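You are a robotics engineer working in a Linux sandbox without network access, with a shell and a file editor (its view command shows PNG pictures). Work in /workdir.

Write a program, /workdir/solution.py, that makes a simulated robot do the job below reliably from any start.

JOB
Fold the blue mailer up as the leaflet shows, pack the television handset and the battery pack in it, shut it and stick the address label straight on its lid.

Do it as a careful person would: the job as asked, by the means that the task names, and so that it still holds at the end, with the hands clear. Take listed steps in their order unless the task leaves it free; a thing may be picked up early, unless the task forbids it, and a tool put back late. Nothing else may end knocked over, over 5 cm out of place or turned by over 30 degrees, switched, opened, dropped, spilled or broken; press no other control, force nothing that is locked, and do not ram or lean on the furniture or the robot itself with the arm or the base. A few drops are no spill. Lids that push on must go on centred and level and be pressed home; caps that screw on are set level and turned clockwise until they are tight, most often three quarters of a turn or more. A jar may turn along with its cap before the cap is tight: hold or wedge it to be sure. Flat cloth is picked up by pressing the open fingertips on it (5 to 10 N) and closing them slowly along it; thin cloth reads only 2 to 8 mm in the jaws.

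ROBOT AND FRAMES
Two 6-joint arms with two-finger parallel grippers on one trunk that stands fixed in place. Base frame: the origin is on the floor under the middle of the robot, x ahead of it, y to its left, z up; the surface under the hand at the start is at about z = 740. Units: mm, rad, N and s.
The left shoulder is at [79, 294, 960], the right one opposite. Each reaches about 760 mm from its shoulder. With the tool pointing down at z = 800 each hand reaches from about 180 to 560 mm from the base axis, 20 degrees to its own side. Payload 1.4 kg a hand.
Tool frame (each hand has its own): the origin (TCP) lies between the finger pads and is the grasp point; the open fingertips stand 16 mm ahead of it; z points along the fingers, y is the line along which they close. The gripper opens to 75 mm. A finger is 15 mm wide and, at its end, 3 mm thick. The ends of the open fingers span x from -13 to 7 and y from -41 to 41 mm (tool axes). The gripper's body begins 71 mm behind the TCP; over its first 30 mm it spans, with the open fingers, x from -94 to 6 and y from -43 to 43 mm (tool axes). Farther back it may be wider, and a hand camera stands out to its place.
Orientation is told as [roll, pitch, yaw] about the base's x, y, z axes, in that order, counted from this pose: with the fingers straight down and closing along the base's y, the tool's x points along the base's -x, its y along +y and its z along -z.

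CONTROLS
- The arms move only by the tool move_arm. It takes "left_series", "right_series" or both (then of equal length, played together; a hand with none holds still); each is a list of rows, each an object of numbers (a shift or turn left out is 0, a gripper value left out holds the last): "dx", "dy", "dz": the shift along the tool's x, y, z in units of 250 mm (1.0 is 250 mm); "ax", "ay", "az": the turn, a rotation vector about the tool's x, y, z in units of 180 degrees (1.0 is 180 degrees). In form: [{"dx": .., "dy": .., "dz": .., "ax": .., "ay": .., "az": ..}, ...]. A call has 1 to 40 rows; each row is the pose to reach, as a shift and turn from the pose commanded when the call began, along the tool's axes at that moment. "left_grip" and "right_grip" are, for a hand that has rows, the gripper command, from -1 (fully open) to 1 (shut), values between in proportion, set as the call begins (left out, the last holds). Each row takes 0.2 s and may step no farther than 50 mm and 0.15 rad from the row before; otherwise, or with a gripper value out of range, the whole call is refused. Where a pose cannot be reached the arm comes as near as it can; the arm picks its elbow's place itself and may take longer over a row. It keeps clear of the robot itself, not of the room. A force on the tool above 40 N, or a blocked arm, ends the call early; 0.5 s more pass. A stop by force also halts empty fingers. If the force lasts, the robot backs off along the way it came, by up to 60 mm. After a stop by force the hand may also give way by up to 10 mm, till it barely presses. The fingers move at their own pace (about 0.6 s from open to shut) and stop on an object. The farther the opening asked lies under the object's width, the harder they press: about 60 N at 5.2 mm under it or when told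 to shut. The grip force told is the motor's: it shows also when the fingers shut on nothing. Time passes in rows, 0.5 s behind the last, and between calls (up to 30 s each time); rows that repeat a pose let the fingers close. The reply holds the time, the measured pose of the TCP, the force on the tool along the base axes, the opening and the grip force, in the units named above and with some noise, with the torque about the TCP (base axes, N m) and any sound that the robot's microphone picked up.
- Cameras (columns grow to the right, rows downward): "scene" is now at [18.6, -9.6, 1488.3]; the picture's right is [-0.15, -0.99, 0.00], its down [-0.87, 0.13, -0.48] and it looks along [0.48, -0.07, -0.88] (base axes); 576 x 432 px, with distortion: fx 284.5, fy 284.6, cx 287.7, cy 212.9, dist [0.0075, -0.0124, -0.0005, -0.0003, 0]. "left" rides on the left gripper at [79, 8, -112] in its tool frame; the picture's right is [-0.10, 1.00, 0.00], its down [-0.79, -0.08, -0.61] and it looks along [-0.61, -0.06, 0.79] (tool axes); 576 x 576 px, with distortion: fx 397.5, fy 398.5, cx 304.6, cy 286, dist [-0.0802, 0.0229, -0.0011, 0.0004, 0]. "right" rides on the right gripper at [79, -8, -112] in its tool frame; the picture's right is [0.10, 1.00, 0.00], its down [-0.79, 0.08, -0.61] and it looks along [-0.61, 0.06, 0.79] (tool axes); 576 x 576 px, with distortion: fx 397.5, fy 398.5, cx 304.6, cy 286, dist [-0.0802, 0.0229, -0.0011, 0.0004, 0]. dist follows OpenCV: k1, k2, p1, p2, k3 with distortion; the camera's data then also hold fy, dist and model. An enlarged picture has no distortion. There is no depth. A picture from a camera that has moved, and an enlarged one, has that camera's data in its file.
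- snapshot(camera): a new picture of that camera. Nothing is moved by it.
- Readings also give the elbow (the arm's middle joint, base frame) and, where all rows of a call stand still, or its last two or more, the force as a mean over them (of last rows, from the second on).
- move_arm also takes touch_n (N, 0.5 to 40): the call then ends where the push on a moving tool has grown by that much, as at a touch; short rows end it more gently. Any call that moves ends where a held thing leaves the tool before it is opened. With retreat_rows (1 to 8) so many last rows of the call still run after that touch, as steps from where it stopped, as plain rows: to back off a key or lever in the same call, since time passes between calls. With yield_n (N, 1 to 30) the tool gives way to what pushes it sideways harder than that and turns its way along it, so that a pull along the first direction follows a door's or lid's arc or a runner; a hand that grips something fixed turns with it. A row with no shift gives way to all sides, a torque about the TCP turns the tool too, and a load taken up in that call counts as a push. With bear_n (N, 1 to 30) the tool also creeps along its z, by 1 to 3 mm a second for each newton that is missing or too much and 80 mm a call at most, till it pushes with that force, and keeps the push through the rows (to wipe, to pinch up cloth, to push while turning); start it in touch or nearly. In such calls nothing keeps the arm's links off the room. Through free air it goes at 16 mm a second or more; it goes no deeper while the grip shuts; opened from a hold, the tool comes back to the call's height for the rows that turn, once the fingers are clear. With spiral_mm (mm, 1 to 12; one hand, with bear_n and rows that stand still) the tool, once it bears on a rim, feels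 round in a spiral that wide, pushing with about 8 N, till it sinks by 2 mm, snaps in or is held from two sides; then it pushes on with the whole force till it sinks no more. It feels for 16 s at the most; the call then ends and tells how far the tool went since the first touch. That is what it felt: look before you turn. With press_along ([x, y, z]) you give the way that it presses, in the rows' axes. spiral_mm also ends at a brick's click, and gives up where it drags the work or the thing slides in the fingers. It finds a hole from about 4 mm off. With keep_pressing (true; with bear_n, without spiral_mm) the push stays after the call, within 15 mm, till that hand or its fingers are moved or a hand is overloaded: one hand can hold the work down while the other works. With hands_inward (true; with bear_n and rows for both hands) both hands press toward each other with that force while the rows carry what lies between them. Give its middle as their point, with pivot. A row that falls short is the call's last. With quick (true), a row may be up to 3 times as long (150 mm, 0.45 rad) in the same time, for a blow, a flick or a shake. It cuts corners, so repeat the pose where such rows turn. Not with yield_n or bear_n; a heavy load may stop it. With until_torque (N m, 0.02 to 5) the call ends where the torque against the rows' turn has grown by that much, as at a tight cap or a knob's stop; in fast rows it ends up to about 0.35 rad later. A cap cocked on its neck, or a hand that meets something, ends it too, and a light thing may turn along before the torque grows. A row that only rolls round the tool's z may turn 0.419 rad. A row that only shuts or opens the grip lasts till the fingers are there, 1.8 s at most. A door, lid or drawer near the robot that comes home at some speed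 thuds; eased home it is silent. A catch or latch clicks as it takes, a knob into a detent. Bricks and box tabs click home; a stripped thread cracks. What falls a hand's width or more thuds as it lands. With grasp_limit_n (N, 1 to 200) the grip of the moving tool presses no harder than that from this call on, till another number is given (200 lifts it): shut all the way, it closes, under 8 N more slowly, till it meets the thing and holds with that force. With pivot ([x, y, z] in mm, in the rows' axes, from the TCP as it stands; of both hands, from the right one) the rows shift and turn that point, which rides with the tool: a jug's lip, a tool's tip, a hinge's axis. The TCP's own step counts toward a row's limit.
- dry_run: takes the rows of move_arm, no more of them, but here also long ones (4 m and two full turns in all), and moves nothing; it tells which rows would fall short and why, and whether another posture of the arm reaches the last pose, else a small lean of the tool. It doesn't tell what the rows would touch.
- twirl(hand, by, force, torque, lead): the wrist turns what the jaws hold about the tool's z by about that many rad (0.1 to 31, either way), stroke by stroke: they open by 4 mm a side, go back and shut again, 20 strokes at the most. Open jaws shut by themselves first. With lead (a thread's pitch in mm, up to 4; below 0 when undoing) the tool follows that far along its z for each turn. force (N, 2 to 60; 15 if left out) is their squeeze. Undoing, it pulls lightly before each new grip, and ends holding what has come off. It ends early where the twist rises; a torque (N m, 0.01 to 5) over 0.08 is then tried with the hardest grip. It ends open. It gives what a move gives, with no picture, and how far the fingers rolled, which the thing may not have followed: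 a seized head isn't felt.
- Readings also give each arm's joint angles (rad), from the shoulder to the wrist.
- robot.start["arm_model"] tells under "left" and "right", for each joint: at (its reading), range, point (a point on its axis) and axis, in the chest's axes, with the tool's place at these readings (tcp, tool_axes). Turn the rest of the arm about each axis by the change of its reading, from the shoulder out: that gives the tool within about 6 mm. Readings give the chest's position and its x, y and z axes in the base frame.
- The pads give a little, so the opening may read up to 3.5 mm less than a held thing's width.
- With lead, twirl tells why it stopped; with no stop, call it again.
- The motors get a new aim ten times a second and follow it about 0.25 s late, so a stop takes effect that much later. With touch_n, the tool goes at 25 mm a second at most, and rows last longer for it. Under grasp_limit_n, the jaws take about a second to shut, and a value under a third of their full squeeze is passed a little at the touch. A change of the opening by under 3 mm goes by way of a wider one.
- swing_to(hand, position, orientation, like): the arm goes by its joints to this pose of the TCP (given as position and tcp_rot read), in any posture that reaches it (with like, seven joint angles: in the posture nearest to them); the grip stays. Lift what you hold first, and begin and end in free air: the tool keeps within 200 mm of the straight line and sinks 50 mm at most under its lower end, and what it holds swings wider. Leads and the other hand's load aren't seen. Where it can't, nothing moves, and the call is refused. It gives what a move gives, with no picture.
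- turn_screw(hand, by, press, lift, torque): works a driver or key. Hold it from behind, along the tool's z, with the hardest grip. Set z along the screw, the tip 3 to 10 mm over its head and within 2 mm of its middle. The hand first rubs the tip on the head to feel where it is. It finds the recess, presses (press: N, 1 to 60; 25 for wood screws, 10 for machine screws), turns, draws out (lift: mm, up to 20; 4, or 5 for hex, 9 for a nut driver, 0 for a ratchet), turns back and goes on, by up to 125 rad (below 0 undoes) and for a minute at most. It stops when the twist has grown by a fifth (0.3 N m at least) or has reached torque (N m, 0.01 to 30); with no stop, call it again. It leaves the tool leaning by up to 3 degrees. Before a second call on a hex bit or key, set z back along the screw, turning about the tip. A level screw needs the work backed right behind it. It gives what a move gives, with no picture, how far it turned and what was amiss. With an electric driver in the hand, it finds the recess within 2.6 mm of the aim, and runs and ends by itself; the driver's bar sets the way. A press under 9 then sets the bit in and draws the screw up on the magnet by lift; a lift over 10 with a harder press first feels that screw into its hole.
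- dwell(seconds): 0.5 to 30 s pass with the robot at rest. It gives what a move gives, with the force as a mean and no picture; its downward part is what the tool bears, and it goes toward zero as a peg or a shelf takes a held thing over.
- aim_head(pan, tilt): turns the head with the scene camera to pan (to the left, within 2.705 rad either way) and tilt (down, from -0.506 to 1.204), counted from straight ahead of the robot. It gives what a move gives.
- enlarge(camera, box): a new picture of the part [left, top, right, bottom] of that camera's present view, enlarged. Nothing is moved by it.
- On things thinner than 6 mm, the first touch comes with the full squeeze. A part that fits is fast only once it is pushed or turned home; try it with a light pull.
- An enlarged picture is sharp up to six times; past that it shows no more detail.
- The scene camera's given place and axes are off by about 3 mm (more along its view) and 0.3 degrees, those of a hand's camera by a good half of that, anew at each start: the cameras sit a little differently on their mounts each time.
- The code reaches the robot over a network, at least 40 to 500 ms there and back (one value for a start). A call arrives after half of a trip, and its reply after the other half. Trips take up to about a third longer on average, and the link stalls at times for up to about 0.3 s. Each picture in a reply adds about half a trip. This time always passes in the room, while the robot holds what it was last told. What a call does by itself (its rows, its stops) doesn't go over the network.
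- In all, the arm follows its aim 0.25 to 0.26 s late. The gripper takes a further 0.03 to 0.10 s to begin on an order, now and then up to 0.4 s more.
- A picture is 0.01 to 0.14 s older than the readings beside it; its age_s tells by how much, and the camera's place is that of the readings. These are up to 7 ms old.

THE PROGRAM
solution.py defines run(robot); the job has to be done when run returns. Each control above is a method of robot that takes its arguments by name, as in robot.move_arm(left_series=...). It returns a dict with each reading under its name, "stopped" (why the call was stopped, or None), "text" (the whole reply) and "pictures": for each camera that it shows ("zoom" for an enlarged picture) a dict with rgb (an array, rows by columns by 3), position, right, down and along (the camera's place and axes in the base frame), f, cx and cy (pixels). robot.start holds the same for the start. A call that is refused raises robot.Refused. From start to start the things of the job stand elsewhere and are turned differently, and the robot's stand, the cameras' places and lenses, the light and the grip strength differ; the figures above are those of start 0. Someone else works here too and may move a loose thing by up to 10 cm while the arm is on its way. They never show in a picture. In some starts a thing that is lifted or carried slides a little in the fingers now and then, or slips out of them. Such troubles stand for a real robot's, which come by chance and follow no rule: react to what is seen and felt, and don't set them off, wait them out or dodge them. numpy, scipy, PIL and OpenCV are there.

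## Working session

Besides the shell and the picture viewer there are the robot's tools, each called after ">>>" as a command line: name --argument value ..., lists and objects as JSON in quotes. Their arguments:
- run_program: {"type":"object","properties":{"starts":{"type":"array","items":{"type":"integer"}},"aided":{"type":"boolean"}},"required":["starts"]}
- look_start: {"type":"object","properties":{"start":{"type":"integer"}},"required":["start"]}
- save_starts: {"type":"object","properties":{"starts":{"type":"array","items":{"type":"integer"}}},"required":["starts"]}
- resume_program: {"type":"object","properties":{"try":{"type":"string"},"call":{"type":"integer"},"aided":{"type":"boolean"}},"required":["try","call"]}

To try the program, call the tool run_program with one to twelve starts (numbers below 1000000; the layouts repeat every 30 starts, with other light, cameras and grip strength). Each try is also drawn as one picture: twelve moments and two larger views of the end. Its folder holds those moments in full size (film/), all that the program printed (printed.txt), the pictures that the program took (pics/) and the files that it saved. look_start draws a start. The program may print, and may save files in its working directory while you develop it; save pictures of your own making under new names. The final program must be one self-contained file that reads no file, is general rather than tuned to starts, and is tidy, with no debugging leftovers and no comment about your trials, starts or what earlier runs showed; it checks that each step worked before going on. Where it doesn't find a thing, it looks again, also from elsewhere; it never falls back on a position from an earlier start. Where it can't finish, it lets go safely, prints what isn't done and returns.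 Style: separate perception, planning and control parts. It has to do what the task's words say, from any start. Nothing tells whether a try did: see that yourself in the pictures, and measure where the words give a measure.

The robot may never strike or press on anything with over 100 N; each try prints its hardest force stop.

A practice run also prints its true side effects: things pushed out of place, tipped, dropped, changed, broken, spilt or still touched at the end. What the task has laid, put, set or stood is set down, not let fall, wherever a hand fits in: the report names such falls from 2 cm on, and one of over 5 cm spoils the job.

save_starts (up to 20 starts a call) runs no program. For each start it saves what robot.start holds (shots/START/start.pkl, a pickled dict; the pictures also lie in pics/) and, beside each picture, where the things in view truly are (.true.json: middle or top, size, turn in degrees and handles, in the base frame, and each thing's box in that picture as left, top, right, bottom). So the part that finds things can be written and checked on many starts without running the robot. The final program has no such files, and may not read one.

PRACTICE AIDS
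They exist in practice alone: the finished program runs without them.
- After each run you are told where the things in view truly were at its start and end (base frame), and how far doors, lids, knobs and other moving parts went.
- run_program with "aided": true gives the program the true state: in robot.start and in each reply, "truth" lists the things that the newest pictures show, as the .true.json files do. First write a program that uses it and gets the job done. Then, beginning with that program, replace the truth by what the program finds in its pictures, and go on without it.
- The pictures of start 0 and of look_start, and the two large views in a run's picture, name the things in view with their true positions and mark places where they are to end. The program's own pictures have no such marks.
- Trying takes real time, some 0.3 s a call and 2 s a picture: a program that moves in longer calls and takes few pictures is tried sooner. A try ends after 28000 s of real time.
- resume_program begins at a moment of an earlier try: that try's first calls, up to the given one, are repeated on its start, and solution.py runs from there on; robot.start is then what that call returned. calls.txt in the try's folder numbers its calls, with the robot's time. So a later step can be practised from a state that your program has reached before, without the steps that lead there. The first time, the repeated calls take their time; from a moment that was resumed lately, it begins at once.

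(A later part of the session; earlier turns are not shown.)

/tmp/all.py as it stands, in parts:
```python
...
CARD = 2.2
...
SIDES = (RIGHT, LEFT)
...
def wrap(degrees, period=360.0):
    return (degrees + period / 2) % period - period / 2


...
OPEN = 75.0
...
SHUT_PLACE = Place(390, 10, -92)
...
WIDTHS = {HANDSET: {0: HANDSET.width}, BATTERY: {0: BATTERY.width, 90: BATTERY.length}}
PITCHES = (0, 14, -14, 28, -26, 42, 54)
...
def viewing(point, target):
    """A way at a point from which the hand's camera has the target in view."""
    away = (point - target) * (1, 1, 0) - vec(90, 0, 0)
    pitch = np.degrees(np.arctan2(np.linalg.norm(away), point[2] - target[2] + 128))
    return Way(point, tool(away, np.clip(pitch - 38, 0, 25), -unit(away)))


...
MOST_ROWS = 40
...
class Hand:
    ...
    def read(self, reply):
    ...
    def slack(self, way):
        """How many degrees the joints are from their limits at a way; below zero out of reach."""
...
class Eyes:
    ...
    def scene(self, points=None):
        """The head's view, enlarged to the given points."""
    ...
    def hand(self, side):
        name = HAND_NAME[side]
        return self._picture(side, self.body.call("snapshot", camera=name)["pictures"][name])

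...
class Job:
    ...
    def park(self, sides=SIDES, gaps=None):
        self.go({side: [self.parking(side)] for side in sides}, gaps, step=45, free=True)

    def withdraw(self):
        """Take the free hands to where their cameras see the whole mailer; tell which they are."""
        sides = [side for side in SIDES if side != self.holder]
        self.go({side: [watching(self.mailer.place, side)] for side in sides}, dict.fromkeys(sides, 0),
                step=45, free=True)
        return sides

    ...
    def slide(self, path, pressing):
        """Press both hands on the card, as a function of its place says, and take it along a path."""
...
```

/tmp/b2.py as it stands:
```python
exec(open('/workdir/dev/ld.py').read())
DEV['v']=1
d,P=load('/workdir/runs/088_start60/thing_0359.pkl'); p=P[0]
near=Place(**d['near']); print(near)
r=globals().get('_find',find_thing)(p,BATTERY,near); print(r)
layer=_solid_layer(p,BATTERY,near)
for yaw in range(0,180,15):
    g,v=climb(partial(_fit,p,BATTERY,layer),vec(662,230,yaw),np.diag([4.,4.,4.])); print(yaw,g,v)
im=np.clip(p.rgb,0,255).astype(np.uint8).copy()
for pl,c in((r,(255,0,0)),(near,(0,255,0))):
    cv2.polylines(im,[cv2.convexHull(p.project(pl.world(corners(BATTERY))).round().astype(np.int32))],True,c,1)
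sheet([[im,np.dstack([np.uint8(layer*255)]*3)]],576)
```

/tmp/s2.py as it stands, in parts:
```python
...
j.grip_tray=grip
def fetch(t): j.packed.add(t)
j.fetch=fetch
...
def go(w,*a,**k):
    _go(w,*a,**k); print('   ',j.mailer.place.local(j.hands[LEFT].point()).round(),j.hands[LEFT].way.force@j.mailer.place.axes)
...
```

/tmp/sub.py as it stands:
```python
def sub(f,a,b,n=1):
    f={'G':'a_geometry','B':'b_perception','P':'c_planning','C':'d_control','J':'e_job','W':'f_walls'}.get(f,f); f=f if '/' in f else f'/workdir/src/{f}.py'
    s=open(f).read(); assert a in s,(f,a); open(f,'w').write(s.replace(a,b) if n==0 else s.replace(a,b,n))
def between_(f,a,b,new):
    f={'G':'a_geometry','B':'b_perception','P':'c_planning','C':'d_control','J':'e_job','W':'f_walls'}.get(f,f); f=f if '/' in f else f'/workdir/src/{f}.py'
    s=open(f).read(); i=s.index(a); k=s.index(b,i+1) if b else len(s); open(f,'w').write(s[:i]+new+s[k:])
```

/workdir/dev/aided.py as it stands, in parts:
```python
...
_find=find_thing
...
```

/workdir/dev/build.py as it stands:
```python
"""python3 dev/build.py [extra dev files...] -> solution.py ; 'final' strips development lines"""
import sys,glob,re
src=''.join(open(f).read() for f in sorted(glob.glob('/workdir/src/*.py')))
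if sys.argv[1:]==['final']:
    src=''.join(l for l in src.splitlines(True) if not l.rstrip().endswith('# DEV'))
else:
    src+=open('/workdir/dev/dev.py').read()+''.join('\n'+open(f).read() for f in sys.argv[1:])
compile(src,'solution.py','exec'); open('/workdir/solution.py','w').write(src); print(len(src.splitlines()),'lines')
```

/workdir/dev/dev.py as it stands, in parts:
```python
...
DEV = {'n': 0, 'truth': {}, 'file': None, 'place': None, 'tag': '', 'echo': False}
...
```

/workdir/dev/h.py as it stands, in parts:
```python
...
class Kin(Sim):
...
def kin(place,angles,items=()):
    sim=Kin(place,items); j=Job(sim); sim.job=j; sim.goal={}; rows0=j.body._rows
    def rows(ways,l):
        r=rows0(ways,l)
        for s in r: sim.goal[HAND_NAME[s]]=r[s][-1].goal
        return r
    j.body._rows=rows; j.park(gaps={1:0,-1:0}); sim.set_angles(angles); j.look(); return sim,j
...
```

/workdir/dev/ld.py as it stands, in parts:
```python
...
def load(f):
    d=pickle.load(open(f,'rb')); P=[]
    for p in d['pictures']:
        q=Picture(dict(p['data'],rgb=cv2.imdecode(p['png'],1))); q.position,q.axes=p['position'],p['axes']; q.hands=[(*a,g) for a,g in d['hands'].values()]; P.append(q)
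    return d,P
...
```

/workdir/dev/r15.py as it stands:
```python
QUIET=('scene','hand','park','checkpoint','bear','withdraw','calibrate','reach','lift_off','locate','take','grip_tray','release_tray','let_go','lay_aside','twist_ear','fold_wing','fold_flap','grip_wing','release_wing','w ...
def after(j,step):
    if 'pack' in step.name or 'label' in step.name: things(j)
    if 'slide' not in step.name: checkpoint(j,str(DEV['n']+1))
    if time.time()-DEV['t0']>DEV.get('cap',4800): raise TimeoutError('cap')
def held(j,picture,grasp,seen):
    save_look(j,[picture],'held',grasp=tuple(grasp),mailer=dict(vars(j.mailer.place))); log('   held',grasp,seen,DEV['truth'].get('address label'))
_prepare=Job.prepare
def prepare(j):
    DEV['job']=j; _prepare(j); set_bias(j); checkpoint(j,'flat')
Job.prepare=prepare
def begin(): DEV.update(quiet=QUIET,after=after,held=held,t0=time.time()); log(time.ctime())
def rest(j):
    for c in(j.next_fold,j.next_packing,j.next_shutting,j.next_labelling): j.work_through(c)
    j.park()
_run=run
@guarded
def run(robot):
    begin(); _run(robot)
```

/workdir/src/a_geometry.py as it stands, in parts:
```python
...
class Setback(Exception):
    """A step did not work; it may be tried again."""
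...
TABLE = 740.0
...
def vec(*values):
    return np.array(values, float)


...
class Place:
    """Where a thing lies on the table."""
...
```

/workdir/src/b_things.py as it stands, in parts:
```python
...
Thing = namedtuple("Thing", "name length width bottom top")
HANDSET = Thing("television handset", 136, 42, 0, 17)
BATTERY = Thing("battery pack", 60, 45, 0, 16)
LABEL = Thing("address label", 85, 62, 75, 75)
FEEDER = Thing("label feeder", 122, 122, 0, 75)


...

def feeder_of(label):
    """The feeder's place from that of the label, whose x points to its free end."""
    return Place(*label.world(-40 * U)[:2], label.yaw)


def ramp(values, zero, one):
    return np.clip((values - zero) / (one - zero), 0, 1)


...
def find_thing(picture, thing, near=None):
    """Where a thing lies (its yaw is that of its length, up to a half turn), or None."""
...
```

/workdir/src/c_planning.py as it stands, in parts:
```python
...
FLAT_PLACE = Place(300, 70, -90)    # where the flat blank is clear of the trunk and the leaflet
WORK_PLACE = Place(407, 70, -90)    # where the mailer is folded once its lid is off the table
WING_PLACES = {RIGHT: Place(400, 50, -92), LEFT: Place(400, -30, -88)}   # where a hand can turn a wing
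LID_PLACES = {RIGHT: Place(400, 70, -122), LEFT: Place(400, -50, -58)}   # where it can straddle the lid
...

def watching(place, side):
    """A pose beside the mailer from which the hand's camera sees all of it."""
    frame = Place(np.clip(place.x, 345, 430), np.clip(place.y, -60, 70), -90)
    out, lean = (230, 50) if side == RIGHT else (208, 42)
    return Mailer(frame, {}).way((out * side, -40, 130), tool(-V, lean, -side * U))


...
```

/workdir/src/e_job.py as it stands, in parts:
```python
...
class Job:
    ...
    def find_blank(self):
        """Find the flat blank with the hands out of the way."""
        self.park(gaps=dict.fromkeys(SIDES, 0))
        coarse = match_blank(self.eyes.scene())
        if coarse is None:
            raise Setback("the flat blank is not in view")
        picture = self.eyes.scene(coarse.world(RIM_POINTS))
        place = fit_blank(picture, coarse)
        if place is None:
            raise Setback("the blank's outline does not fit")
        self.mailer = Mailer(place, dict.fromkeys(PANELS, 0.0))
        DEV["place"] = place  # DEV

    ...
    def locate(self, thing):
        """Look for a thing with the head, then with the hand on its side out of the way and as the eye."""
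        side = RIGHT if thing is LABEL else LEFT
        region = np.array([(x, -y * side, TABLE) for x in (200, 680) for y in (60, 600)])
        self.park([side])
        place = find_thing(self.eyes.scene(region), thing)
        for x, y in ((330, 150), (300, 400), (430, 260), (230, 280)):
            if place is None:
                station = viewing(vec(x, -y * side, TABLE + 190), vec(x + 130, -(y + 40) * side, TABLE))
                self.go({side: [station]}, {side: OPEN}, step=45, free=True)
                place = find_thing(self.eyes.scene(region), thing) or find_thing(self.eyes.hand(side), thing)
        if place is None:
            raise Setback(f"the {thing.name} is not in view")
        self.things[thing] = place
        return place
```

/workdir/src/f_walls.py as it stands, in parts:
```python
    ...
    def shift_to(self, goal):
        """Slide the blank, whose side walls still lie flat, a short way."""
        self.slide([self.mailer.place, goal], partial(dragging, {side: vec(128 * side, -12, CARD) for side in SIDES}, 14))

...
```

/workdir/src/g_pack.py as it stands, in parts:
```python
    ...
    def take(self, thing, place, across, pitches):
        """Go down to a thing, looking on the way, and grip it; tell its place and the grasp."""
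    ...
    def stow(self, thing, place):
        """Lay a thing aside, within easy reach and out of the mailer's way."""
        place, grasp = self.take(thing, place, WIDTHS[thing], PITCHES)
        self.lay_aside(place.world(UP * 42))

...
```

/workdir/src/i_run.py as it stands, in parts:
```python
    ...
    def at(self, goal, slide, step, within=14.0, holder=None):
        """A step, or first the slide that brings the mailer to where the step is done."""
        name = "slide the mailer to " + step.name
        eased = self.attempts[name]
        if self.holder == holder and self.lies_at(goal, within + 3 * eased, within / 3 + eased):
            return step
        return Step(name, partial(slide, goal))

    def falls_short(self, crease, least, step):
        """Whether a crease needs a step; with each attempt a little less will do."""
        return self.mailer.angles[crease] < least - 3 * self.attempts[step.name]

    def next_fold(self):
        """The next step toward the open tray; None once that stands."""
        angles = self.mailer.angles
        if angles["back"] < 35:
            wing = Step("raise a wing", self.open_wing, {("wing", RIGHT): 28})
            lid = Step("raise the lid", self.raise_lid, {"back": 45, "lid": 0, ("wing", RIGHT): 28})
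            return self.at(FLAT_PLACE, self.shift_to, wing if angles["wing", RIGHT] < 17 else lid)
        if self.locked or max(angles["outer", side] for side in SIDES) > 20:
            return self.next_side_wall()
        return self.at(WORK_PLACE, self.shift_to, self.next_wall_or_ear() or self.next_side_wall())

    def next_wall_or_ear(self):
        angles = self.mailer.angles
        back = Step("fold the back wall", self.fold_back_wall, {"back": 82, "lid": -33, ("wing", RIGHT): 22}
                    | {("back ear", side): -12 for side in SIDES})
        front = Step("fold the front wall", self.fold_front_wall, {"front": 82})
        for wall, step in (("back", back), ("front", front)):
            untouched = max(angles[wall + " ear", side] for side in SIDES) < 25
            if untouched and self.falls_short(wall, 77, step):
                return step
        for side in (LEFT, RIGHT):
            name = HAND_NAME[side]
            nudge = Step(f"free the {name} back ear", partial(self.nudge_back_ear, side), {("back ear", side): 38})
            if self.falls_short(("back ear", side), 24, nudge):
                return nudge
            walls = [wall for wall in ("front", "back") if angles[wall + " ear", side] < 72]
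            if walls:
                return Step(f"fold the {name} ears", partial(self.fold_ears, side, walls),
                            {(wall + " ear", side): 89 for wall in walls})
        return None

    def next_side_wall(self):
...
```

```bash
cd /workdir; cat > /tmp/e2.py <<'E'
exec(open('/workdir/dev/sub.py').read())
T='/workdir/src/b_things.py'; K='/workdir/src/g_pack.py'; R='/workdir/src/i_run.py'
between_(J,'        region = np.array([(x, -y * side','        if place is None:\n            raise Setback(f"the {thing.name} is not in view")','''        region = np.array([(x, -y * side, TABLE) for x in (200, 680) for y in (60, 660)])
        self.park([side])
        place = find_thing(self.eyes.scene(region), thing)
        for station in search_stations(side):
            if place is None:
                self.go({side: [station]}, {side: OPEN}, step=45, free=True)
                place = find_thing(self.eyes.scene(region), thing) or find_thing(self.eyes.hand(side), thing)
''')
sub(P,'''def watching(place, side):''','''def search_stations(side):
    """Poses that leave different parts of the table open to the head, and show others to the hand."""
    views = ((210, 430, 270, 570), (330, 430, 390, 570), (230, 280, 360, 320), (330, 150, 460, 190),
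             (430, 400, 560, 520))
    return [viewing(vec(x, -y * side, TABLE + 190), vec(to_x, -to_y * side, TABLE)) for x, y, to_x, to_y in views]


def watching(place, side):''')
sub(P,'''WORK_PLACE = Place(407, 70, -90)    # where the mailer is folded once its lid is off the table
''','''WALL_PLACE = Place(419, 70, -90)    # where a hand has room between the trunk and the front wall
WORK_PLACE = Place(407, 70, -90)    # where the ears and the side walls are folded, and the tray is packed
''')
sub(R,'''        return self.at(WORK_PLACE, self.shift_to, self.next_wall_or_ear() or self.next_side_wall())

    def next_wall_or_ear(self):''','''        return self.next_wall() or self.at(WORK_PLACE, self.shift_to, self.next_ear() or self.next_side_wall())

    def next_wall(self):''')
sub(R,'''            if untouched and self.falls_short(wall, 77, step):
                return step
''','''            if untouched and self.falls_short(wall, 77, step):
                return self.at(WALL_PLACE, self.shift_to, step)
        return None

    def next_ear(self):
        angles = self.mailer.angles
''')
E
python3 /tmp/e2.py && python3 dev/build.py dev/aided.py dev/r15.py && sed -i 's/^def fetch(t): j.packed.add(t)/def fetch(t): j.packed.add(t)/' /tmp/s2.py && python3 /tmp/s2.py 2>&1 | cut -c1-200; cat src/a_geometry.py
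```

```text
2784 lines
--- raise a wing   {'right elbow pry': 45, 'withdraw': 412}
--- raise the lid   {'withdraw': 412}
--- slide the mailer to fold the back wall   {'withdraw': 410}
--- fold the back wall   {'withdraw': 410}
--- fold the front wall  {'arms': -4} {'right elbow prop_front_wall': 31, 'withdraw': 410}
--- slide the mailer to free the left back ear   {'withdraw': 410}
--- free the left back ear   {'hold_for_ears': 410, 'nudge_back_ear': 408, 'withdraw': 410}
--- fold the left ears   {'hold_for_ears': 410, 'withdraw': 410}
--- free the right back ear   {'withdraw': 410}
--- fold the right ears   {'right elbow twist_ear': 39, 'withdraw': 410}
--- raise the right wall   {'withdraw': 410}
--- lock the right wall   {'withdraw': 410}
--- raise the left wall   {'iron_ridge': 401, 'withdraw': 412}
--- lock the left wall  {'arms': 0} {'withdraw': 410}
--- pack the television handset   {'withdraw': 410}
--- pack the battery pack   {'withdraw': 410}
--- slide the mailer to fold the tuck flap   
--- fold the tuck flap   
--- slide the mailer to turn the right wing   
--- turn the right wing  {'arms': -8} 
--- slide the mailer to crease the right wing   
--- crease the right wing   
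--- slide the mailer to turn the left wing   
--- slide the mailer to turn the left wing   
--- turn the left wing  {'arms': -13} 
--- slide the mailer to crease the left wing   
--- crease the left wing   
--- slide the mailer to crease the lid   
--- crease the lid   
--- tuck the lid in   
--- find the label   
--- slide the mailer to stick the label on   
--- stick the label on   
--- rub the label down   
press lid
{}
pack battery
    [-307.  -22.   46.] [0. 0. 0.]
    [ -0. -16.  82.] [0. 0. 0.]
    [ -0. -29.   7.] [ 0.  0. -3.]
    [ -0. -18.   7.] [ 0.   1.2 -0.5]
    [ -0. -18.   7.] [ 0.  0. -1.]
    [ -0. -18.   7.] [0. 0. 0.]
    [ -0. -36.  90.] [0. 0. 0.]
"""Fold the blue mailer, pack the handset and the battery pack, shut it and label it.

Lengths are in mm, forces in N and angles in degrees unless a name says otherwise.
The mailer's frame has u along its long side (to the right when the lid points away
from the robot), v toward the lid and w up from the table.
"""
import re
from collections import Counter, namedtuple
from contextlib import suppress
from copy import copy
from dataclasses import dataclass, field, replace
from functools import partial

import cv2
import numpy as np
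from scipy import ndimage, sparse
from scipy.optimize import least_squares
from scipy.sparse.csgraph import dijkstra
from scipy.spatial.transform import Rotation


class Setback(Exception):
    """A step did not work; it may be tried again."""


class Slip(Setback):
    """What the fingers held has left them."""


# ======================================================================================
# Geometry: frames, the mailer's panels and the arms
# ======================================================================================

TABLE = 740.0
CARD = 2.2
LEFT, RIGHT = -1, 1
SIDES = (RIGHT, LEFT)
HAND_NAME = {LEFT: "left", RIGHT: "right"}
U, V, UP = np.eye(3)
TOOL_DOWN = np.diag([-1.0, 1.0, -1.0])


def vec(*values):
    return np.array(values, float)


def unit(v):
    return v / np.linalg.norm(v, axis=-1, keepdims=True)


def rotation(rotvec):
    """Rotation matrix of a rotation vector in rad."""
    angle = np.sqrt(np.dot(rotvec, rotvec))
    if angle < 1e-12:
        return np.eye(3)
    x, y, z = np.asarray(rotvec) / angle
    cross = np.array([[0, -z, y], [z, 0, -x], [-y, x, 0]])
    return np.eye(3) + np.sin(angle) * cross + (1 - np.cos(angle)) * cross @ cross


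def rotvec(matrix):
    return Rotation.from_matrix(matrix).as_rotvec()


def turn(axis, degrees):
    return rotation(np.radians(degrees) * axis)


def cos(degrees):
    return np.cos(np.radians(degrees))


def sin(degrees):
    return np.sin(np.radians(degrees))


def wrap(degrees, period=360.0):
    return (degrees + period / 2) % period - period / 2


@dataclass
class Place:
    """Where a thing lies on the table."""
    x: float
    y: float
    yaw: float

    @property
    def axes(self):
        return turn(UP, self.yaw)

    @property
    def origin(self):
        return vec(self.x, self.y, TABLE)

    def world(self, points):
        return np.asarray(points, float) @ self.axes.T + self.origin

    def local(self, points):
        return (points - self.origin) @ self.axes

    def distance(self, other):
        return np.hypot(self.x - other.x, self.y - other.y)


Panel = namedtuple("Panel", "parent hinge axis outline")


def _panels():
    """The blank's panels, parents first, with their outlines as it lies flat."""
    panels = {}

    def add(name, parent, hinge, axis, outline):
        flat = np.array([(u, v, CARD / 2) for u, v in outline], float)
        if np.cross(flat, np.roll(flat, -1, 0))[:, 2].sum() < 0:
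            flat = flat[::-1]
        panels[name] = Panel(parent, vec(*hinge, CARD / 2), axis, flat)

    def across(half):
        return half + [(-u, v) for u, v in half[::-1]]

    def along(side, half):
        return [(side * u, v) for u, v in half + [(u, -v) for u, v in half[::-1]]]

    add("base", None, (0, 0), U, across([(98.3, -54), (98.3, 54)]))
    add("front", "base", (0, -54), -U, across([(95, -54), (95, -114.5), (10.3, -114.5)]))
    add("back", "base", (0, 54), U, across([(95, 54), (95, 115.2)]))
    add("lid", "back", (0, 115.2), U, across([(87, 115.2), (87, 220)]))
    corner = [(62 + 20 * cos(a), 253.3 + 20 * sin(a)) for a in (0, 30, 60, 90)]
    add("flap", "lid", (0, 220), U, across([(82, 220)] + corner))
    ear = [(95, 56.8), (141.5, 56.8), (144.2, 59.5), (144.2, 97), (119.5, 110.5), (95, 112.3)]
    wing = [(87, 117.3), (97, 119.5), (107, 124.5), (117, 133), (126, 143.5), (133, 153.5),
            (138.5, 163), (138.5, 194), (87, 211.5)]
    for s in SIDES:
        add(("front ear", s), "front", (95 * s, 0), -s * V, [(s * u, -v) for u, v in ear])
        add(("back ear", s), "back", (95 * s, 0), -s * V, [(s * u, v) for u, v in ear])
        add(("wing", s), "lid", (87 * s, 0), -s * V, [(s * u, v) for u, v in wing])
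        add(("outer", s), "base", (98.3 * s, 0), -s * V, along(s, [(98.3, 55), (159.3, 55)]))
        add(("top", s), ("outer", s), (159.3 * s, 0), -s * V, along(s, [(159.3, 52), (166, 51.6)]))
        add(("inner", s), ("top", s), (166 * s, 0), -s * V, along(s, [(166, 51.6), (224.5, 48.3)]))
    return panels


PANELS = _panels()


def panel_frames(angles):
    """For each panel the rotation and shift that take its flat points to the folded ones."""
    frames = {"base": (np.eye(3), np.zeros(3))}
    for name, panel in PANELS.items():
        if panel.parent is not None:
            axes, shift = frames[panel.parent]
            fold = turn(panel.axis, angles.get(name, 0.0))
            frames[name] = axes @ fold, shift + axes @ (panel.hinge - fold @ panel.hinge)
    return frames


def folded(angles, name, point):
    """Where a point (u, v, w) of the flat blank, on the given panel, is after folding."""
    axes, shift = panel_frames(angles)[name]
    return axes @ np.asarray(point, float) + shift


class Arm:
    """Kinematics of one arm's six moving joints (rad), from the robot's own model."""
    MOVING = [0, 1, 3, 4, 5, 6]
    ELBOW = 2               # among the moving joints

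    def __init__(self, model, chest):
        self.home = np.array(model["at"])[self.MOVING]
        self.low, self.high = np.array(model["range"])[self.MOVING].T
        self.low[self.ELBOW] = 0.35
        self.points = np.array(model["point"])[self.MOVING] + chest
        self.axes = unit(np.array(model["axis"])[self.MOVING])
        self.tcp = np.array(model["tcp"]) + chest
        self.tool = Rotation.from_matrix(np.array(model["tool_axes"]).T).as_matrix()

    def chain(self, q):
        """The TCP, the tool's axes, and a point on each joint's axis with that axis."""
        total, shift, points, axes = np.eye(3), np.zeros(3), [], []
        for point, axis, angle in zip(self.points, self.axes, q - self.home):
            points.append(total @ point + shift)
            axes.append(total @ axis)
            step = rotation(axis * angle)
            shift = shift + total @ (point - step @ point)
            total = total @ step
        return total @ self.tcp + shift, total @ self.tool, np.array(points), np.array(axes)

    def pose(self, q):
        return self.chain(q)[:2]

    def jacobian(self, q, at):
        tcp, tool, points, axes = self.chain(q)
        return np.vstack([np.cross(axes, tcp + tool @ at - points).T, axes.T])

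    def solve(self, tcp, tool, q):
        """The joint angles near q that reach a pose, and what is left of the error."""
        weights = vec(1, 1, 1, 200, 200, 200)
        for _ in range(40):
            now, now_tool, points, axes = self.chain(q)
            error = np.r_[tcp - now, rotvec(tool @ now_tool.T)] * weights
            if np.abs(error).max() < 0.03:
                break
            jacobian = np.vstack([np.cross(axes, now - points).T, axes.T]) * weights[:, None]
            step = np.linalg.solve(jacobian.T @ jacobian + 25 * np.eye(6), jacobian.T @ error)
            q = np.clip(q + step * min(1, 0.5 / np.abs(step).max()), self.low, self.high)
        return q, np.abs(error).max()
```

```bash
cd /workdir; sed -i 's/WALL_PLACE = Place(419, 70, -90)/WALL_PLACE = Place(417, 70, -90)/' src/c_planning.py; sed -n 1,9p src/b_perception.py; sed -n 72,280p src/b_perception.py; sed -n 1,42p src/b_tray.py; sed -n 88,240p src/b_tray.py
```

```text
# ======================================================================================
# Perception: pictures, the flat blank and the calibration of the hands against it
# ======================================================================================

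CARD_TINT = 0.75            # log(blue / red) of the card, over that of the table


                points = tcp + np.array(part) @ axes.T
                points = points[(points - self.position) @ self.axes[:, 2] > 20]
                if len(points):
                    cv2.fillConvexPoly(mask, cv2.convexHull(self.project(points).astype(np.int32)), 1)
        return mask


class TopView:
    """A picture laid out on a level plane: rows run along x and columns along y."""

    def __init__(self, picture, height, cell, low=(100, -680), high=(860, 680)):
        self.low, self.cell = vec(*low), cell
        x, y = np.meshgrid(np.arange(low[0], high[0], cell), np.arange(low[1], high[1], cell),
                           indexing="ij")
        self.points = np.stack([x, y, np.full(x.shape, TABLE + height)], -1)
        pixels = picture.project(self.points)
        self.blue, self.green, self.light = (
            picture.sample(layer, pixels) for layer in (picture.blue, picture.green, picture.light))
        self.card = self.blue > 0.5
        self.table = (np.abs(self.blue) < 0.2) & (self.green > -0.08) & (self.light > 0.5)


def blank_mask(yaw, cell, radius):
    """The flat blank turned by a yaw, on a square grid round the middle of its base."""
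    mask = np.zeros((2 * radius + 1,) * 2, np.uint8)
    for panel in PANELS.values():
        corners = (panel.outline @ turn(UP, yaw).T)[:, 1::-1] / cell + radius
        cv2.fillPoly(mask, [np.round(corners * 16).astype(np.int32)], 1, shift=4)
    return mask


def match_blank(picture, near=None):
    """A coarse place of the flat blank, anywhere or near a given one; None if there is none."""
    cell, radius = 5.0, 62
    view = TopView(picture, CARD, cell)
    evidence = np.pad(view.card.astype(np.float32) - view.table, radius)
    allowed = np.ones(view.card.shape, bool)
    yaws = np.arange(-180, 180, 3.0)
    if near:
        allowed = np.linalg.norm(view.points - near.origin, axis=-1) < 70
        yaws = near.yaw + np.arange(-12, 13, 3.0)
    best, place = 0.0, None
    for yaw in yaws:
        mask = blank_mask(yaw, cell, radius).astype(np.float32)
        template = 3 * mask - 2 * cv2.dilate(mask, np.ones((7, 7)))
        score = cv2.matchTemplate(evidence, template, cv2.TM_CCORR) * allowed / mask.sum()
        if score.max() > best:
            best, place = score.max(), Place(*view.points.reshape(-1, 3)[score.argmax(), :2], yaw)
    return place if best > (0.15 if near else 0.6) else None


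def _rim():
    """Points along the flat blank's outer edge, and the directions away from the card."""
    mask = cv2.morphologyEx(blank_mask(0, 1.0, 300), cv2.MORPH_CLOSE, np.ones((7, 7)))
    points, normals = [], []
    for panel in PANELS.values():
        for a, b in zip(panel.outline, np.roll(panel.outline, -1, 0)):
            count = int(np.linalg.norm(b - a) / 6)
            normal = np.cross(unit(b - a), UP)
            for point in (a + (b - a) * (i + 0.5) / count for i in range(count)):
                u, v = (point + 5 * normal)[:2].round().astype(int) + 300
                at_tab = abs(point[0]) > 224 and 15 < abs(point[1]) < 41
                at_notch = abs(point[0]) < 12 and point[1] < 0
                if not (mask[u, v] or at_tab or at_notch):
                    points.append(point)
                    normals.append(normal)
    return np.array(points), np.array(normals)


RIM_POINTS, RIM_NORMALS = _rim()


def find_rim(picture, place, reach):
    """Where the picture steps from card to table, across the rim and within `reach` px of it."""
    points = place.world(RIM_POINTS)
    pixels = picture.project(points)
    normals = unit(picture.project(place.world(RIM_POINTS + RIM_NORMALS)) - pixels + 1e-9)
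    steps = np.arange(-reach - 4, reach + 4.1, 0.5)
    lines = pixels[:, None] + steps[:, None] * normals[:, None]
    blue, light = picture.sample(picture.blue, lines), picture.sample(picture.light, lines)
    valid = (blue[:, :-16] > 0.6) & (blue[:, 16:] < 0.35) & (light[:, 16:] > 0.55)
    fall = np.where(valid, blue[:, 6:-10] - blue[:, 10:-6], 0)
    found = fall.max(1) > 0.2
    near_peak = np.abs(np.arange(fall.shape[1]) - fall.argmax(1)[:, None]) <= 3
    weights = (np.maximum(fall, 0) * near_peak)[found]
    shifts = weights @ steps[8:-8] / weights.sum(1)
    return points[found], pixels[found] + shifts[:, None] * normals[found], normals[found]


def fit_blank(picture, place):
    """The place of the flat blank, refined from a coarse one; None if it does not fit."""
    for reach in (14, 7, 3):
        points, targets, normals = find_rim(picture, place, reach)
        if len(points) < 60:
            return None
        local = place.local(points)
        fit = least_squares(
            lambda p: ((picture.project(Place(*p).world(local)) - targets) * normals).sum(1),
            vec(place.x, place.y, place.yaw), loss="soft_l1", f_scale=1.0)
        place = Place(*fit.x)
    return place


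Sighting = namedtuple("Sighting", "place position axes spread")


def sight_blank(picture, guess):
    """The camera's pose against the flat blank, as if that lay exactly at the guess."""
    coarse = match_blank(picture, guess)
    if coarse is None:
        return None
    twist = np.radians(guess.yaw - coarse.yaw) * UP
    change = np.r_[guess.world(coarse.local(picture.position)) - picture.position, twist]
    scale = vec(1, 1, 1, 0.004, 0.004, 0.004)

    def misfit(trial):
        off = ((picture.moved(trial).project(points) - targets) * normals).sum(1)
        return np.r_[off, trial / scale / 40]

    for reach in (30, 18, 10, 5, 3):
        points, targets, normals = find_rim(picture.moved(change), guess, reach)
        if len(points) < 30:
            return None
        fit = least_squares(misfit, change, loss="soft_l1" if reach > 10 else "cauchy",
                            f_scale=max(0.7, reach / 8), x_scale=scale)
        change = fit.x
    if np.median(np.abs(fit.fun)) > 0.8:
        return None
    seen = picture.moved(change)
    return Sighting(guess, seen.position, seen.axes, 2 * np.linalg.inv(fit.jac.T @ fit.jac))


class Calibration:
    """How far the joints and the cameras' mounts are off, from sightings of the flat blank."""
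    SCENE = 0
    MOUNT = {SCENE: slice(0, 6), RIGHT: slice(6, 12), LEFT: slice(12, 18)}
    JOINTS = {RIGHT: slice(18, 24), LEFT: slice(24, 30)}
    PRIOR = np.r_[2.5, 2.5, 4, [0.004] * 3, [1.2, 1.2, 1.8, 0.002, 0.002, 0.002] * 2,
                  [0.015, 0.015, 0.015, 0.06, 0.06, 0.06] * 2]
    NOISE = {SCENE: vec(0.3, 0.3, 0.3, 3e-4, 3e-4, 3e-4),
             RIGHT: vec(1, 1, 1, 0.005, 0.005, 0.005), LEFT: vec(1, 1, 1, 0.005, 0.005, 0.005)}

    def __init__(self, hands, pictures):
        self.hands = hands
        self.mounts = {}
        for side, hand in hands.items():
            picture = Picture(pictures[hand.name])
            self.mounts[side] = (hand.read_axes.T @ (picture.position - hand.read_tcp),
                                 hand.read_axes.T @ picture.axes)
        self.values = np.zeros(30)
        self.places = []
        self.sightings = []

    def reading(self, camera, picture):
        """What the robot says of a camera's pose: the pose itself, or its arm's joints."""
        if camera == self.SCENE:
            return picture.position, picture.axes
        (shift, mount), hand = self.mounts[camera], self.hands[camera]
        axes = picture.axes @ mount.T
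        return hand.arm.solve(picture.position - axes @ shift, axes, hand.joints)[0]

    def pose(self, camera, reading, values):
        if camera == self.SCENE:
            position, axes = reading
        else:
            tcp, tool_axes = self.hands[camera].arm.pose(reading + values[self.JOINTS[camera]])
            shift, mount = self.mounts[camera]
            position, axes = tcp + tool_axes @ shift, tool_axes @ mount
        error = values[self.MOUNT[camera]]
        return position + axes @ error[:3], axes @ rotation(error[3:])

    def picture(self, camera, data):
        """A picture with its camera's pose corrected."""
        picture = Picture(data)
        picture.reading = self.reading(camera, picture)
        picture.position, picture.axes = self.pose(camera, picture.reading, self.values)
        return picture

    def learn(self, place, pictures):
        """Take in pictures of the blank lying near one place; tell how many each camera gave."""
        counts = dict.fromkeys(self.MOUNT, 0)
        for camera, picture in pictures:
            sighting = sight_blank(picture, place)
            if sighting:
                spread = sighting.spread + np.diag(self.NOISE[camera] ** 2)
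                whiten = np.linalg.inv(np.linalg.cholesky(spread))
                self.sightings.append((len(self.places), camera, picture.reading, sighting, whiten))
                counts[camera] += 1
        self.places.append(vec(place.x, place.y, place.yaw))
        fit = least_squares(self._misfit, np.r_[self.values, np.ravel(self.places)],
                            loss="soft_l1", f_scale=2.0,
                            x_scale=np.r_[self.PRIOR, np.ones(3 * len(self.places))])
        self.values, self.places = fit.x[:30], list(fit.x[30:].reshape(-1, 3))
        for side, hand in self.hands.items():
            hand.recalibrate(self.values[self.JOINTS[side]])
        log("calibration", counts, np.degrees(self.values[18:]), self.values[:18] / self.PRIOR[:18], "rms", np.sqrt((fit.fun[:-30 - 3 * len(self.places)].reshape(-1, 6) ** 2).mean(1)), self.places)  # DEV
        return counts

    def _misfit(self, unknowns):
        values, places, rows = unknowns[:30], unknowns[30:].reshape(-1, 3), []
        for index, camera, reading, seen, whiten in self.sightings:
            place = Place(*places[index])
            position, axes = self.pose(camera, reading, values)
            back = seen.place.axes @ place.axes.T
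            rows.append(whiten @ np.r_[seen.place.world(place.local(position)) - seen.position,
                                       rotvec(back @ axes @ seen.axes.T)])
        return np.r_[np.ravel(rows), values / self.PRIOR, np.ravel(places - self.places) / 30]


# ======================================================================================
# Perception: the place of the mailer and the angles of its creases
# ======================================================================================

NAMES = list(PANELS)
DIRECTIONS = 12             # in which edges are looked for
EDGE_FLOOR = 0.3            # the strength below which a missing edge counts against a fit


def _panel_map():
    """The number of the panel at each mm of the flat blank."""
    numbers = np.full((600, 600), -1, np.int32)
    for index, panel in enumerate(PANELS.values()):
        cv2.fillPoly(numbers, [np.round((panel.outline[:, 1::-1] + 300) * 16).astype(np.int32)], index, shift=4)
    return numbers


def _edge_pieces():
    """Short pieces of the panels' edges: their panels, their two ends and how well they show."""
    owners, ends, weights = [], [], []
    for index, (name, panel) in enumerate(PANELS.items()):
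        for a, b in zip(panel.outline, np.roll(panel.outline, -1, 0)):
            cuts = np.linspace(a, b, int(np.ceil(np.linalg.norm(b - a) / 11)) + 1)
            for pair in zip(cuts, cuts[1:]):
                u, v, _ = (np.mean(pair, 0) + 1.2 * np.cross(unit(b - a), UP) + 300).round().astype(int)
                neighbour = NAMES[PANEL_MAP[u, v]] if PANEL_MAP[u, v] >= 0 else name
                if PANELS[neighbour].parent != name:
                    owners.append(index)
                    ends.append(pair)
                    weights.append(0.5 if neighbour == panel.parent else 1.0)
    return np.array(owners), np.array(ends), np.array(weights)


PANEL_MAP = _panel_map()
PIECE_OWNERS, PIECE_ENDS, PIECE_WEIGHTS = _edge_pieces()
CORNER_OWNERS = np.concatenate([[index] * len(panel.outline) for index, panel in enumerate(PANELS.values())])
CORNERS = np.vstack([panel.outline for panel in PANELS.values()])
CORNER_SPLITS = np.flatnonzero(np.diff(CORNER_OWNERS)) + 1



    def outline(self, shape, picture):
        """The pixels of the card's layer that a shape covers."""
        mask = np.zeros(self.card.shape, np.uint8)
        for corners in np.split(np.round(picture.project(shape.corners) * 8 - 4).astype(np.int32), CORNER_SPLITS):
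            cv2.fillConvexPoly(mask, corners, 1, shift=4)
        return mask

    def area(self, mask):
        """By how many square mm card outweighs what is not card, under a mask."""
        return cv2.mean(self.card, mask)[0] * cv2.countNonZero(mask) * 4 / self.scale ** 2

    def agreement(self, shape):
        """From 0 to 1, how much of the card at and round a shape the shape accounts for."""
        mask = self.outline(shape, self.picture)
        card = (self.card > 0.5) & (cv2.dilate(mask, np.ones((25, 25))) > 0)
        return (card & (mask > 0)).sum() / max((card | (mask > 0) & self.table).sum(), 1)

    def score(self, shape, tilt):
        """How well a shape agrees with the picture, if the camera is turned a little."""
        picture = self.picture.moved(np.r_[0, 0, 0, self.picture.axes @ np.radians(tilt)])
        area = self.area(self.outline(shape, picture))
        ends = picture.project(shape.ends)
        middles, runs = ends.mean(1), ends[:, 1] - ends[:, 0]
        shown = ((middles > 1) & (middles < picture.size - 2)).all(1) & ~shape.hidden(picture.position)
        layer = np.round(np.arctan2(runs[:, 1], runs[:, 0]) * DIRECTIONS / np.pi) % DIRECTIONS
        middles[:, 1] += layer * picture.size[1]
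        strengths = np.where(shown, picture.sample(self.edges, middles[None])[0], 0)
        return area / 6 + strengths @ (PIECE_WEIGHTS * np.hypot(*runs.T)) / self.scale


CREASES = ["back", "lid", "front", "flap"] + [(part, side) for part in (
    "outer", "inner", "wing", "front ear", "back ear") for side in SIDES]
RANGES = {"back": (0, 104), "lid": (-58, 100), "front": (0, 104), "flap": (-8, 112), "outer": (0, 104),
          "inner": (0, 184), "wing": (0, 108), "front ear": (-24, 112), "back ear": (-24, 112)}
LEAST, MOST = np.transpose([RANGES[name if name in RANGES else name[0]] for name in CREASES])
LINKED = [("back", "lid"), ("lid", "flap")] + [(("outer", side), ("inner", side)) for side in SIDES]


def held_by(locked):
    """The angles of the creases that the locked side walls hold square."""
    names = [(part, side) for part in ("outer", "top", "inner", "front ear", "back ear") for side in locked]
    return dict.fromkeys(names + ["front", "back"] * (len(locked) == len(SIDES)), 90.0)


def pack_angles(angles):
    """The angles as unknowns of a fit; the two creases at a side wall's top count as one."""
    return vec(*(angles[name] + (angles["top", name[1]] if name[0] == "inner" else 0) for name in CREASES))


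def unpack_angles(values):
    angles = dict(zip(CREASES, values.tolist()))
    for side in SIDES:
        angles["top", side] = angles["inner", side] = angles["inner", side] / 2
    return angles


class MailerFit:
    """Finds the mailer in pictures (the head's first) from a place and guesses of its angles.

    The unknowns are the place, the angles that are not known, and a small turn of each hand's camera.
    """
    ANGLES = slice(3, 3 + len(CREASES))

    def __init__(self, pictures, place, guesses, known):
        self.views = [Evidence(picture) for picture in pictures]
        self.guesses = np.array([pack_angles(angles | known) for angles in guesses])
        self.creases = [names for names in [(name,) for name in CREASES] + LINKED if not known.keys() & names]
        tilts = np.zeros(3 * len(pictures) - 3)
        self.count = self.ANGLES.stop + len(tilts)
        starts = [np.r_[place.x, place.y, place.yaw, guess, tilts] for guess in self.guesses]
        self.values = max(starts, key=self.score)

    def score(self, values):
        shape = Shape(Place(*values[:3]), unpack_angles(values[self.ANGLES]))
        tilts = np.r_[0, 0, 0, values[self.ANGLES.stop:]].reshape(-1, 3)
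        surprise = np.abs(values[self.ANGLES] - self.guesses).min(0)
        excess = np.abs(values[self.ANGLES] - values[self.ANGLES].clip(LEAST, MOST))
        return (sum(view.score(shape, tilt) for view, tilt in zip(self.views, tilts))
                - (22 * surprise / (surprise + 25) + 4 * excess).sum() - 6 * (tilts ** 2).sum())

    def move(self, *names):
        """A unit change of one crease, which a second one may undo."""
        change = np.zeros(self.count)
        change[[3 + CREASES.index(name) for name in names]] = (1, -1)[:len(names)]
        return change

    def shift(self, reach):
        """Search within some mm of the place, by the head's picture alone."""
        view, angles = self.views[0], unpack_angles(self.values[self.ANGLES])

        def overlap(place):
            return view.area(view.outline(Shape(Place(*place), angles), view.picture))

        start = max((self.values[:3] + (x, y, 0) for x in (0, -reach, reach) for y in (0, -reach, reach)), key=overlap)
        found = np.r_[climb(overlap, start, np.diag([16, 16, 8.0]), 4)[0], self.values[3:]]
        self.values = max((self.values, found), key=self.score)

    def aim(self):
        steps = np.eye(self.count)[self.ANGLES.stop:] * 0.6
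        self.values = climb(self.score, self.values, steps, 1)[0]

    def scan(self):
        """Try each crease through its whole range, and each of the guesses for it."""
        for names in self.creases:
            move, index = self.move(*names), CREASES.index(names[0])
            angles = np.r_[np.arange(LEAST[index], MOST[index] + 1, 6), self.guesses[:, index], self.values[3 + index]]
            self.values = max((self.values + move * (a - self.values[3 + index]) for a in angles), key=self.score)

    def refine(self, rounds):
        eye = np.eye(self.count)
        steps = np.vstack([eye[:3] * vec(2, 2, 0.8)[:, None], eye[self.ANGLES.stop:] * 0.3]
                          + [3 * self.move(*names) for names in self.creases])
        self.values = climb(self.score, self.values, steps, rounds)[0]

    def solve(self, reach):
        """The place, the angles, and how well they agree with the head's picture."""
        self.shift(reach)
        self.aim()
        for rounds in (1, 3):
            self.scan()
            self.refine(rounds)
        place, angles = Place(*self.values[:3]), unpack_angles(self.values[self.ANGLES])
        return place, angles, self.views[0].agreement(Shape(place, angles))


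def share_inside(picture, place, thing):
    """How much of a thing's top shows in the open tray."""
    view = TopView(picture, CARD + thing.top, 2.0, place.origin[:2] - 130, place.origin[:2] + 130)
    u, v, _ = np.abs(place.local(view.points)).transpose(2, 0, 1)
    yellow = (view.green > 0.3) & (view.blue < -0.6)
    grey = (view.blue < 0.45) & ~yellow
    shown = cv2.morphologyEx(np.uint8(yellow if thing is BATTERY else grey), cv2.MORPH_OPEN, np.ones((5, 5)))
    return shown[(u < 90) & (v < 53)].sum() * 4 / (thing.length * thing.width)


def label_on_lid(picture, place, height):
    """The label's place in the frame of the shut mailer, its yaw being its skew; None if it is not there."""
    u, v = np.mgrid[-95:96.0, -58:59.0]
    pixels = picture.project(place.world(np.dstack([u, v, np.full(u.shape, height)])))
    paper = (picture.sample(picture.blue, pixels) < 0.5) & (picture.sample(picture.light, pixels) > 0.75)
    paper &= (np.abs(u) < 88) & (np.abs(v) < 52)
    paper = cv2.morphologyEx(np.uint8(paper), cv2.MORPH_OPEN, np.ones((3, 3)))
    patches = cv2.findContours(cv2.morphologyEx(paper, cv2.MORPH_CLOSE, np.ones((7, 7))),
                               cv2.RETR_EXTERNAL, cv2.CHAIN_APPROX_NONE)[0]
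    patch = max(patches, key=cv2.contourArea, default=None)
    if patch is None or cv2.contourArea(patch) < 0.5 * LABEL.length * LABEL.width:
        return None
    (column, row), _, skew = cv2.minAreaRect(patch)
    return Place(row - 95, column - 58, -wrap(skew, 90))
```

```bash
cd /workdir; python3 dev/build.py final; cat > /tmp/lint.py <<'E'
import ast,re,collections
s=open('/workdir/solution.py').read(); t=ast.parse(s)
words=collections.Counter(re.findall(r'[A-Za-z_]\w*',s))
defs=[]
for n in ast.walk(t):
    if isinstance(n,(ast.FunctionDef,ast.ClassDef)): defs.append(n.name)
    if isinstance(n,(ast.Import,ast.ImportFrom)): defs+=[(a.asname or a.name) for a in n.names]
for n in t.body:
    if isinstance(n,ast.Assign):
        for x in n.targets: defs+=[m.id for m in ast.walk(x) if isinstance(m,ast.Name)]
used=collections.Counter([n.id for n in ast.walk(t) if isinstance(n,ast.Name) and isinstance(n.ctx,ast.Load)]+[n.attr for n in ast.walk(t) if isinstance(n,ast.Attribute) and isinstance(n.ctx,ast.Load)])
print('unused',[d for d in defs if not used[d] and not d.startswith('__')])
print('attrs only stored',{n.attr for n in ast.walk(t) if isinstance(n,ast.Attribute) and isinstance(n.ctx,ast.Store) and not used[n.attr]})
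for f in ast.walk(t):
    if isinstance(f,ast.FunctionDef):
        L={n.id for n in ast.walk(f) if isinstance(n,ast.Name) and isinstance(n.ctx,ast.Load)}
        S={n.id for n in ast.walk(f) if isinstance(n,ast.Name) and isinstance(n.ctx,ast.Store)}|{a.arg for a in f.args.args}
        if S-L-{'_','self'}: print(f.name,S-L)
import builtins
known=set(defs)|set(dir(builtins))|{n.id for n in ast.walk(t) if isinstance(n,ast.Name) and isinstance(n.ctx,ast.Store)}|{a.arg for n in ast.walk(t) if isinstance(n,ast.arguments) for a in n.args+n.kwonlyargs+[x for x in(n.vararg,n.kwarg) if x]}|{n.name for n in ast.walk(t) if isinstance(n,ast.ExceptHandler)}
print('undefined',{n.id for n in ast.walk(t) if isinstance(n,ast.Name)}-known)
print('long',[i+1 for i,l in enumerate(s.split('\n')) if len(l)>120], 'DEV' in s, len(s.split('\n')))
E
python3 /tmp/lint.py; grep -n "most = \|most)" solution.py
```

```text
2569 lines
unused ['feeder_of', 'run', 'FEEDER']
attrs only stored set()
stow {'grasp'}
undefined set()
long [1926] False 2570
1554:        most = MOST_ROWS
1555:        for first in range(0, len(next(iter(rows.values()))), most):
```

```bash
cd /workdir; cat > /tmp/e3.py <<'E'
exec(open('/workdir/dev/sub.py').read())
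T='/workdir/src/b_things.py'; K='/workdir/src/g_pack.py'; R='/workdir/src/i_run.py'
sub(T,'FEEDER = Thing("label feeder", 122, 122, 0, 75)\n','')
between_(T,'def feeder_of(','def ramp(','')
sub(C,'''        most = MOST_ROWS
        most = DEV.pop("chunk", most)  # DEV
        for first in range(0, len(next(iter(rows.values()))), most):
            part = {side: rows[side][first:first + most] for side in rows}''','''        for first in range(0, len(next(iter(rows.values()))), MOST_ROWS):
            part = {side: rows[side][first:first + MOST_ROWS] for side in rows}''')
sub(K,'''        place, grasp = self.take(thing, place, WIDTHS[thing], PITCHES)
''','''        place, _ = self.take(thing, place, WIDTHS[thing], PITCHES)
''')
sub(W,'''        self.slide([self.mailer.place, goal], partial(dragging, {side: vec(128 * side, -12, CARD) for side in SIDES}, 14))''','''        points = {side: vec(128 * side, -12, CARD) for side in SIDES}
        self.slide([self.mailer.place, goal], partial(dragging, points, 14))''')
E
python3 /tmp/e3.py && python3 dev/build.py dev/aided.py dev/r15.py && python3 /tmp/s2.py 2>&1 | grep -i "error\|!!!\|Traceback\|front wall"; python3 /tmp/b2.py | sed -n 3p; cat > /tmp/b8.py <<'E'
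exec(open('/workdir/dev/ld.py').read())
import time
os.chdir('/tmp')
TH={t.name:t for t in(HANDSET,BATTERY,LABEL)}; n=0; t0=time.time()
for f in sorted(glob.glob('/workdir/runs/088_start*/thing_*.pkl')):
    d,P=load(f); th=TH[d['thing']]; r=_find(P[0],th,d['near'] and Place(**d['near'])); T=d['truth'].get(th.name); n+=1
    if T and r:
        e=vec(r.x-T['centre'][0],r.y-T['centre'][1],wrap(r.yaw-T['yaw']+90*(th is LABEL),180))
        if np.abs(e[:2]).max()>14 or abs(e[2])>4: print(f[-27:],th.name,e)
    elif th is not LABEL: print(f[-27:],th.name,r)
print(n,(time.time()-t0)/n)
sim,j=kin(SHUT_PLACE,{}); print([[round(j.hands[s].slack(w)) for w in search_stations(s)] for s in SIDES])
DEV['job']=j
for s in SIDES:
    j.park([s])
    for w in search_stations(s): j.go({s:[w]},step=45,free=True)
    j.withdraw()
E
python3 /tmp/b8.py
```

```text
2777 lines
--- fold the front wall  {'arms': -4} {'right elbow prop_front_wall': 33, 'withdraw': 410}
Place(x=np.float64(662.25), y=np.float64(228.75), yaw=np.float64(106.75))
088_start194/thing_0021.pkl television handset [-16.8   6.2  -0.5]
088_start194/thing_0023.pkl television handset [-16.8   6.   -0.2]
088_start194/thing_0030.pkl battery pack [-14.2   5.    0. ]
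088_start194/thing_0032.pkl battery pack [-15.    4.5   0. ]
088_start194/thing_0350.pkl television handset [-16.8   2.    1.5]
088_start194/thing_0352.pkl television handset [-17.8   7.   -0.5]
088_start194/thing_0354.pkl television handset [-17.8   8.5   0. ]
088_start194/thing_0367.pkl battery pack [-18.    4.    1.2]
088_start194/thing_0369.pkl battery pack [-18.8  10.2   1. ]
088_start194/thing_0371.pkl battery pack [-18.5  10.8   0.5]
/088_start35/thing_0023.pkl television handset [16.  -7.5 -1. ]
/088_start35/thing_0353.pkl battery pack [ 14.2 -10.   -2.5]
/088_start35/thing_0355.pkl battery pack [ 14.8 -10.5  -2.8]
/088_start35/thing_0508.pkl address label [-14.5  -3.8  -2.2]
/088_start35/thing_0515.pkl address label [-15.5 -15.5  -2.5]
/088_start60/thing_0328.pkl television handset None
/088_start68/thing_0021.pkl battery pack [ 12.  -19.8  -0.5]
/088_start68/thing_0023.pkl battery pack [ 11.8 -19.8  -1.2]
/088_start68/thing_0367.pkl television handset [ 18. -14.  -3.]
/088_start68/thing_0369.pkl television handset [ 19.  -11.8  -4. ]
/088_start68/thing_0371.pkl television handset [ 21.  -11.2  -3.8]
/088_start68/thing_0384.pkl battery pack [ 14.  -21.   -2.8]
/088_start68/thing_0386.pkl battery pack [ 15.8 -17.8  -2. ]
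/088_start68/thing_0388.pkl battery pack [ 16.8 -18.   -2. ]
/088_start68/thing_0542.pkl address label [-18.2 -12.5  -2.8]
/088_start68/thing_0549.pkl address label [-17.2 -13.2  -3. ]
/088_start71/thing_0524.pkl address label [-19.5 -11.5   0.2]
/088_start77/thing_0021.pkl battery pack [18.2 -8.5 -0.2]
/088_start77/thing_0023.pkl battery pack [ 21.8 -10.5  -0.2]
/088_start77/thing_0373.pkl television handset [ 26.  -10.5  -3. ]
/088_start77/thing_0375.pkl television handset [25.  -7.2 -1. ]
/088_start77/thing_0377.pkl television handset [26.5 -6.2 -1.8]
/088_start77/thing_0390.pkl battery pack [22.8 -9.8 -1.8]
/088_start77/thing_0392.pkl battery pack [22.8 -7.5 -2. ]
/088_start77/thing_0394.pkl battery pack [24.  -7.2 -1.2]
170 0.24722345997305478
[[20, 18, 19, 18, 9], [20, 18, 19, 18, 9]]
[3] park<<module> t=0 box(390,10,-92,t0)
[4] <module> t=0 |r[ 446 -165  190] P[ 0. -0. -0.] g75
[5] <module> t=0 |r[442 -45 190] P[ 0.  0. -0.] g75
[6] <module> t=0 |r[ 295 -150  190] P[ 0.  0. -0.] g75
[7] <module> t=0 |r[162 -54 190] P[-0.  0. -0.] g75
[8] <module> t=0 |r[408  54 190] P[-0.  0. -0.] g75
[9] withdraw<<module> t=0 |r[231 -32 130] P[-0.  0. -0.] g75 |l[-206  -47  130] P[ 0.  0. -0.] g75
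[10] park<<module> t=0 |l[-315 -151  245] P[ 0. -0. -0.] g75
[11] <module> t=0 |l[-413 -195  190] P[-0. -0. -0.] g75
[12] <module> t=0 |l[-418  -75  190] P[-0.  0. -0.] g75
[13] <module> t=0 |l[-264 -169  190] P[-0.  0. -0.] g75
[14] <module> t=0 |l[-138  -65  190] P[ 0.  0. -0.] g75
[15] <module> t=0 |l[-391   26  190] P[ 0.  0. -0.] g75
[16] withdraw<<module> t=0 |l[-206  -47  130] P[ 0.  0. -0.] g75
```

```bash
cd /workdir; python3 dev/build.py final && python3 /tmp/lint.py && cp -r src bak/src_089 && cp solution.py bak/final_089.py && python3 -c "import solution"
```

```text
2563 lines
unused ['run']
attrs only stored set()
undefined set()
long [] False 2564
```

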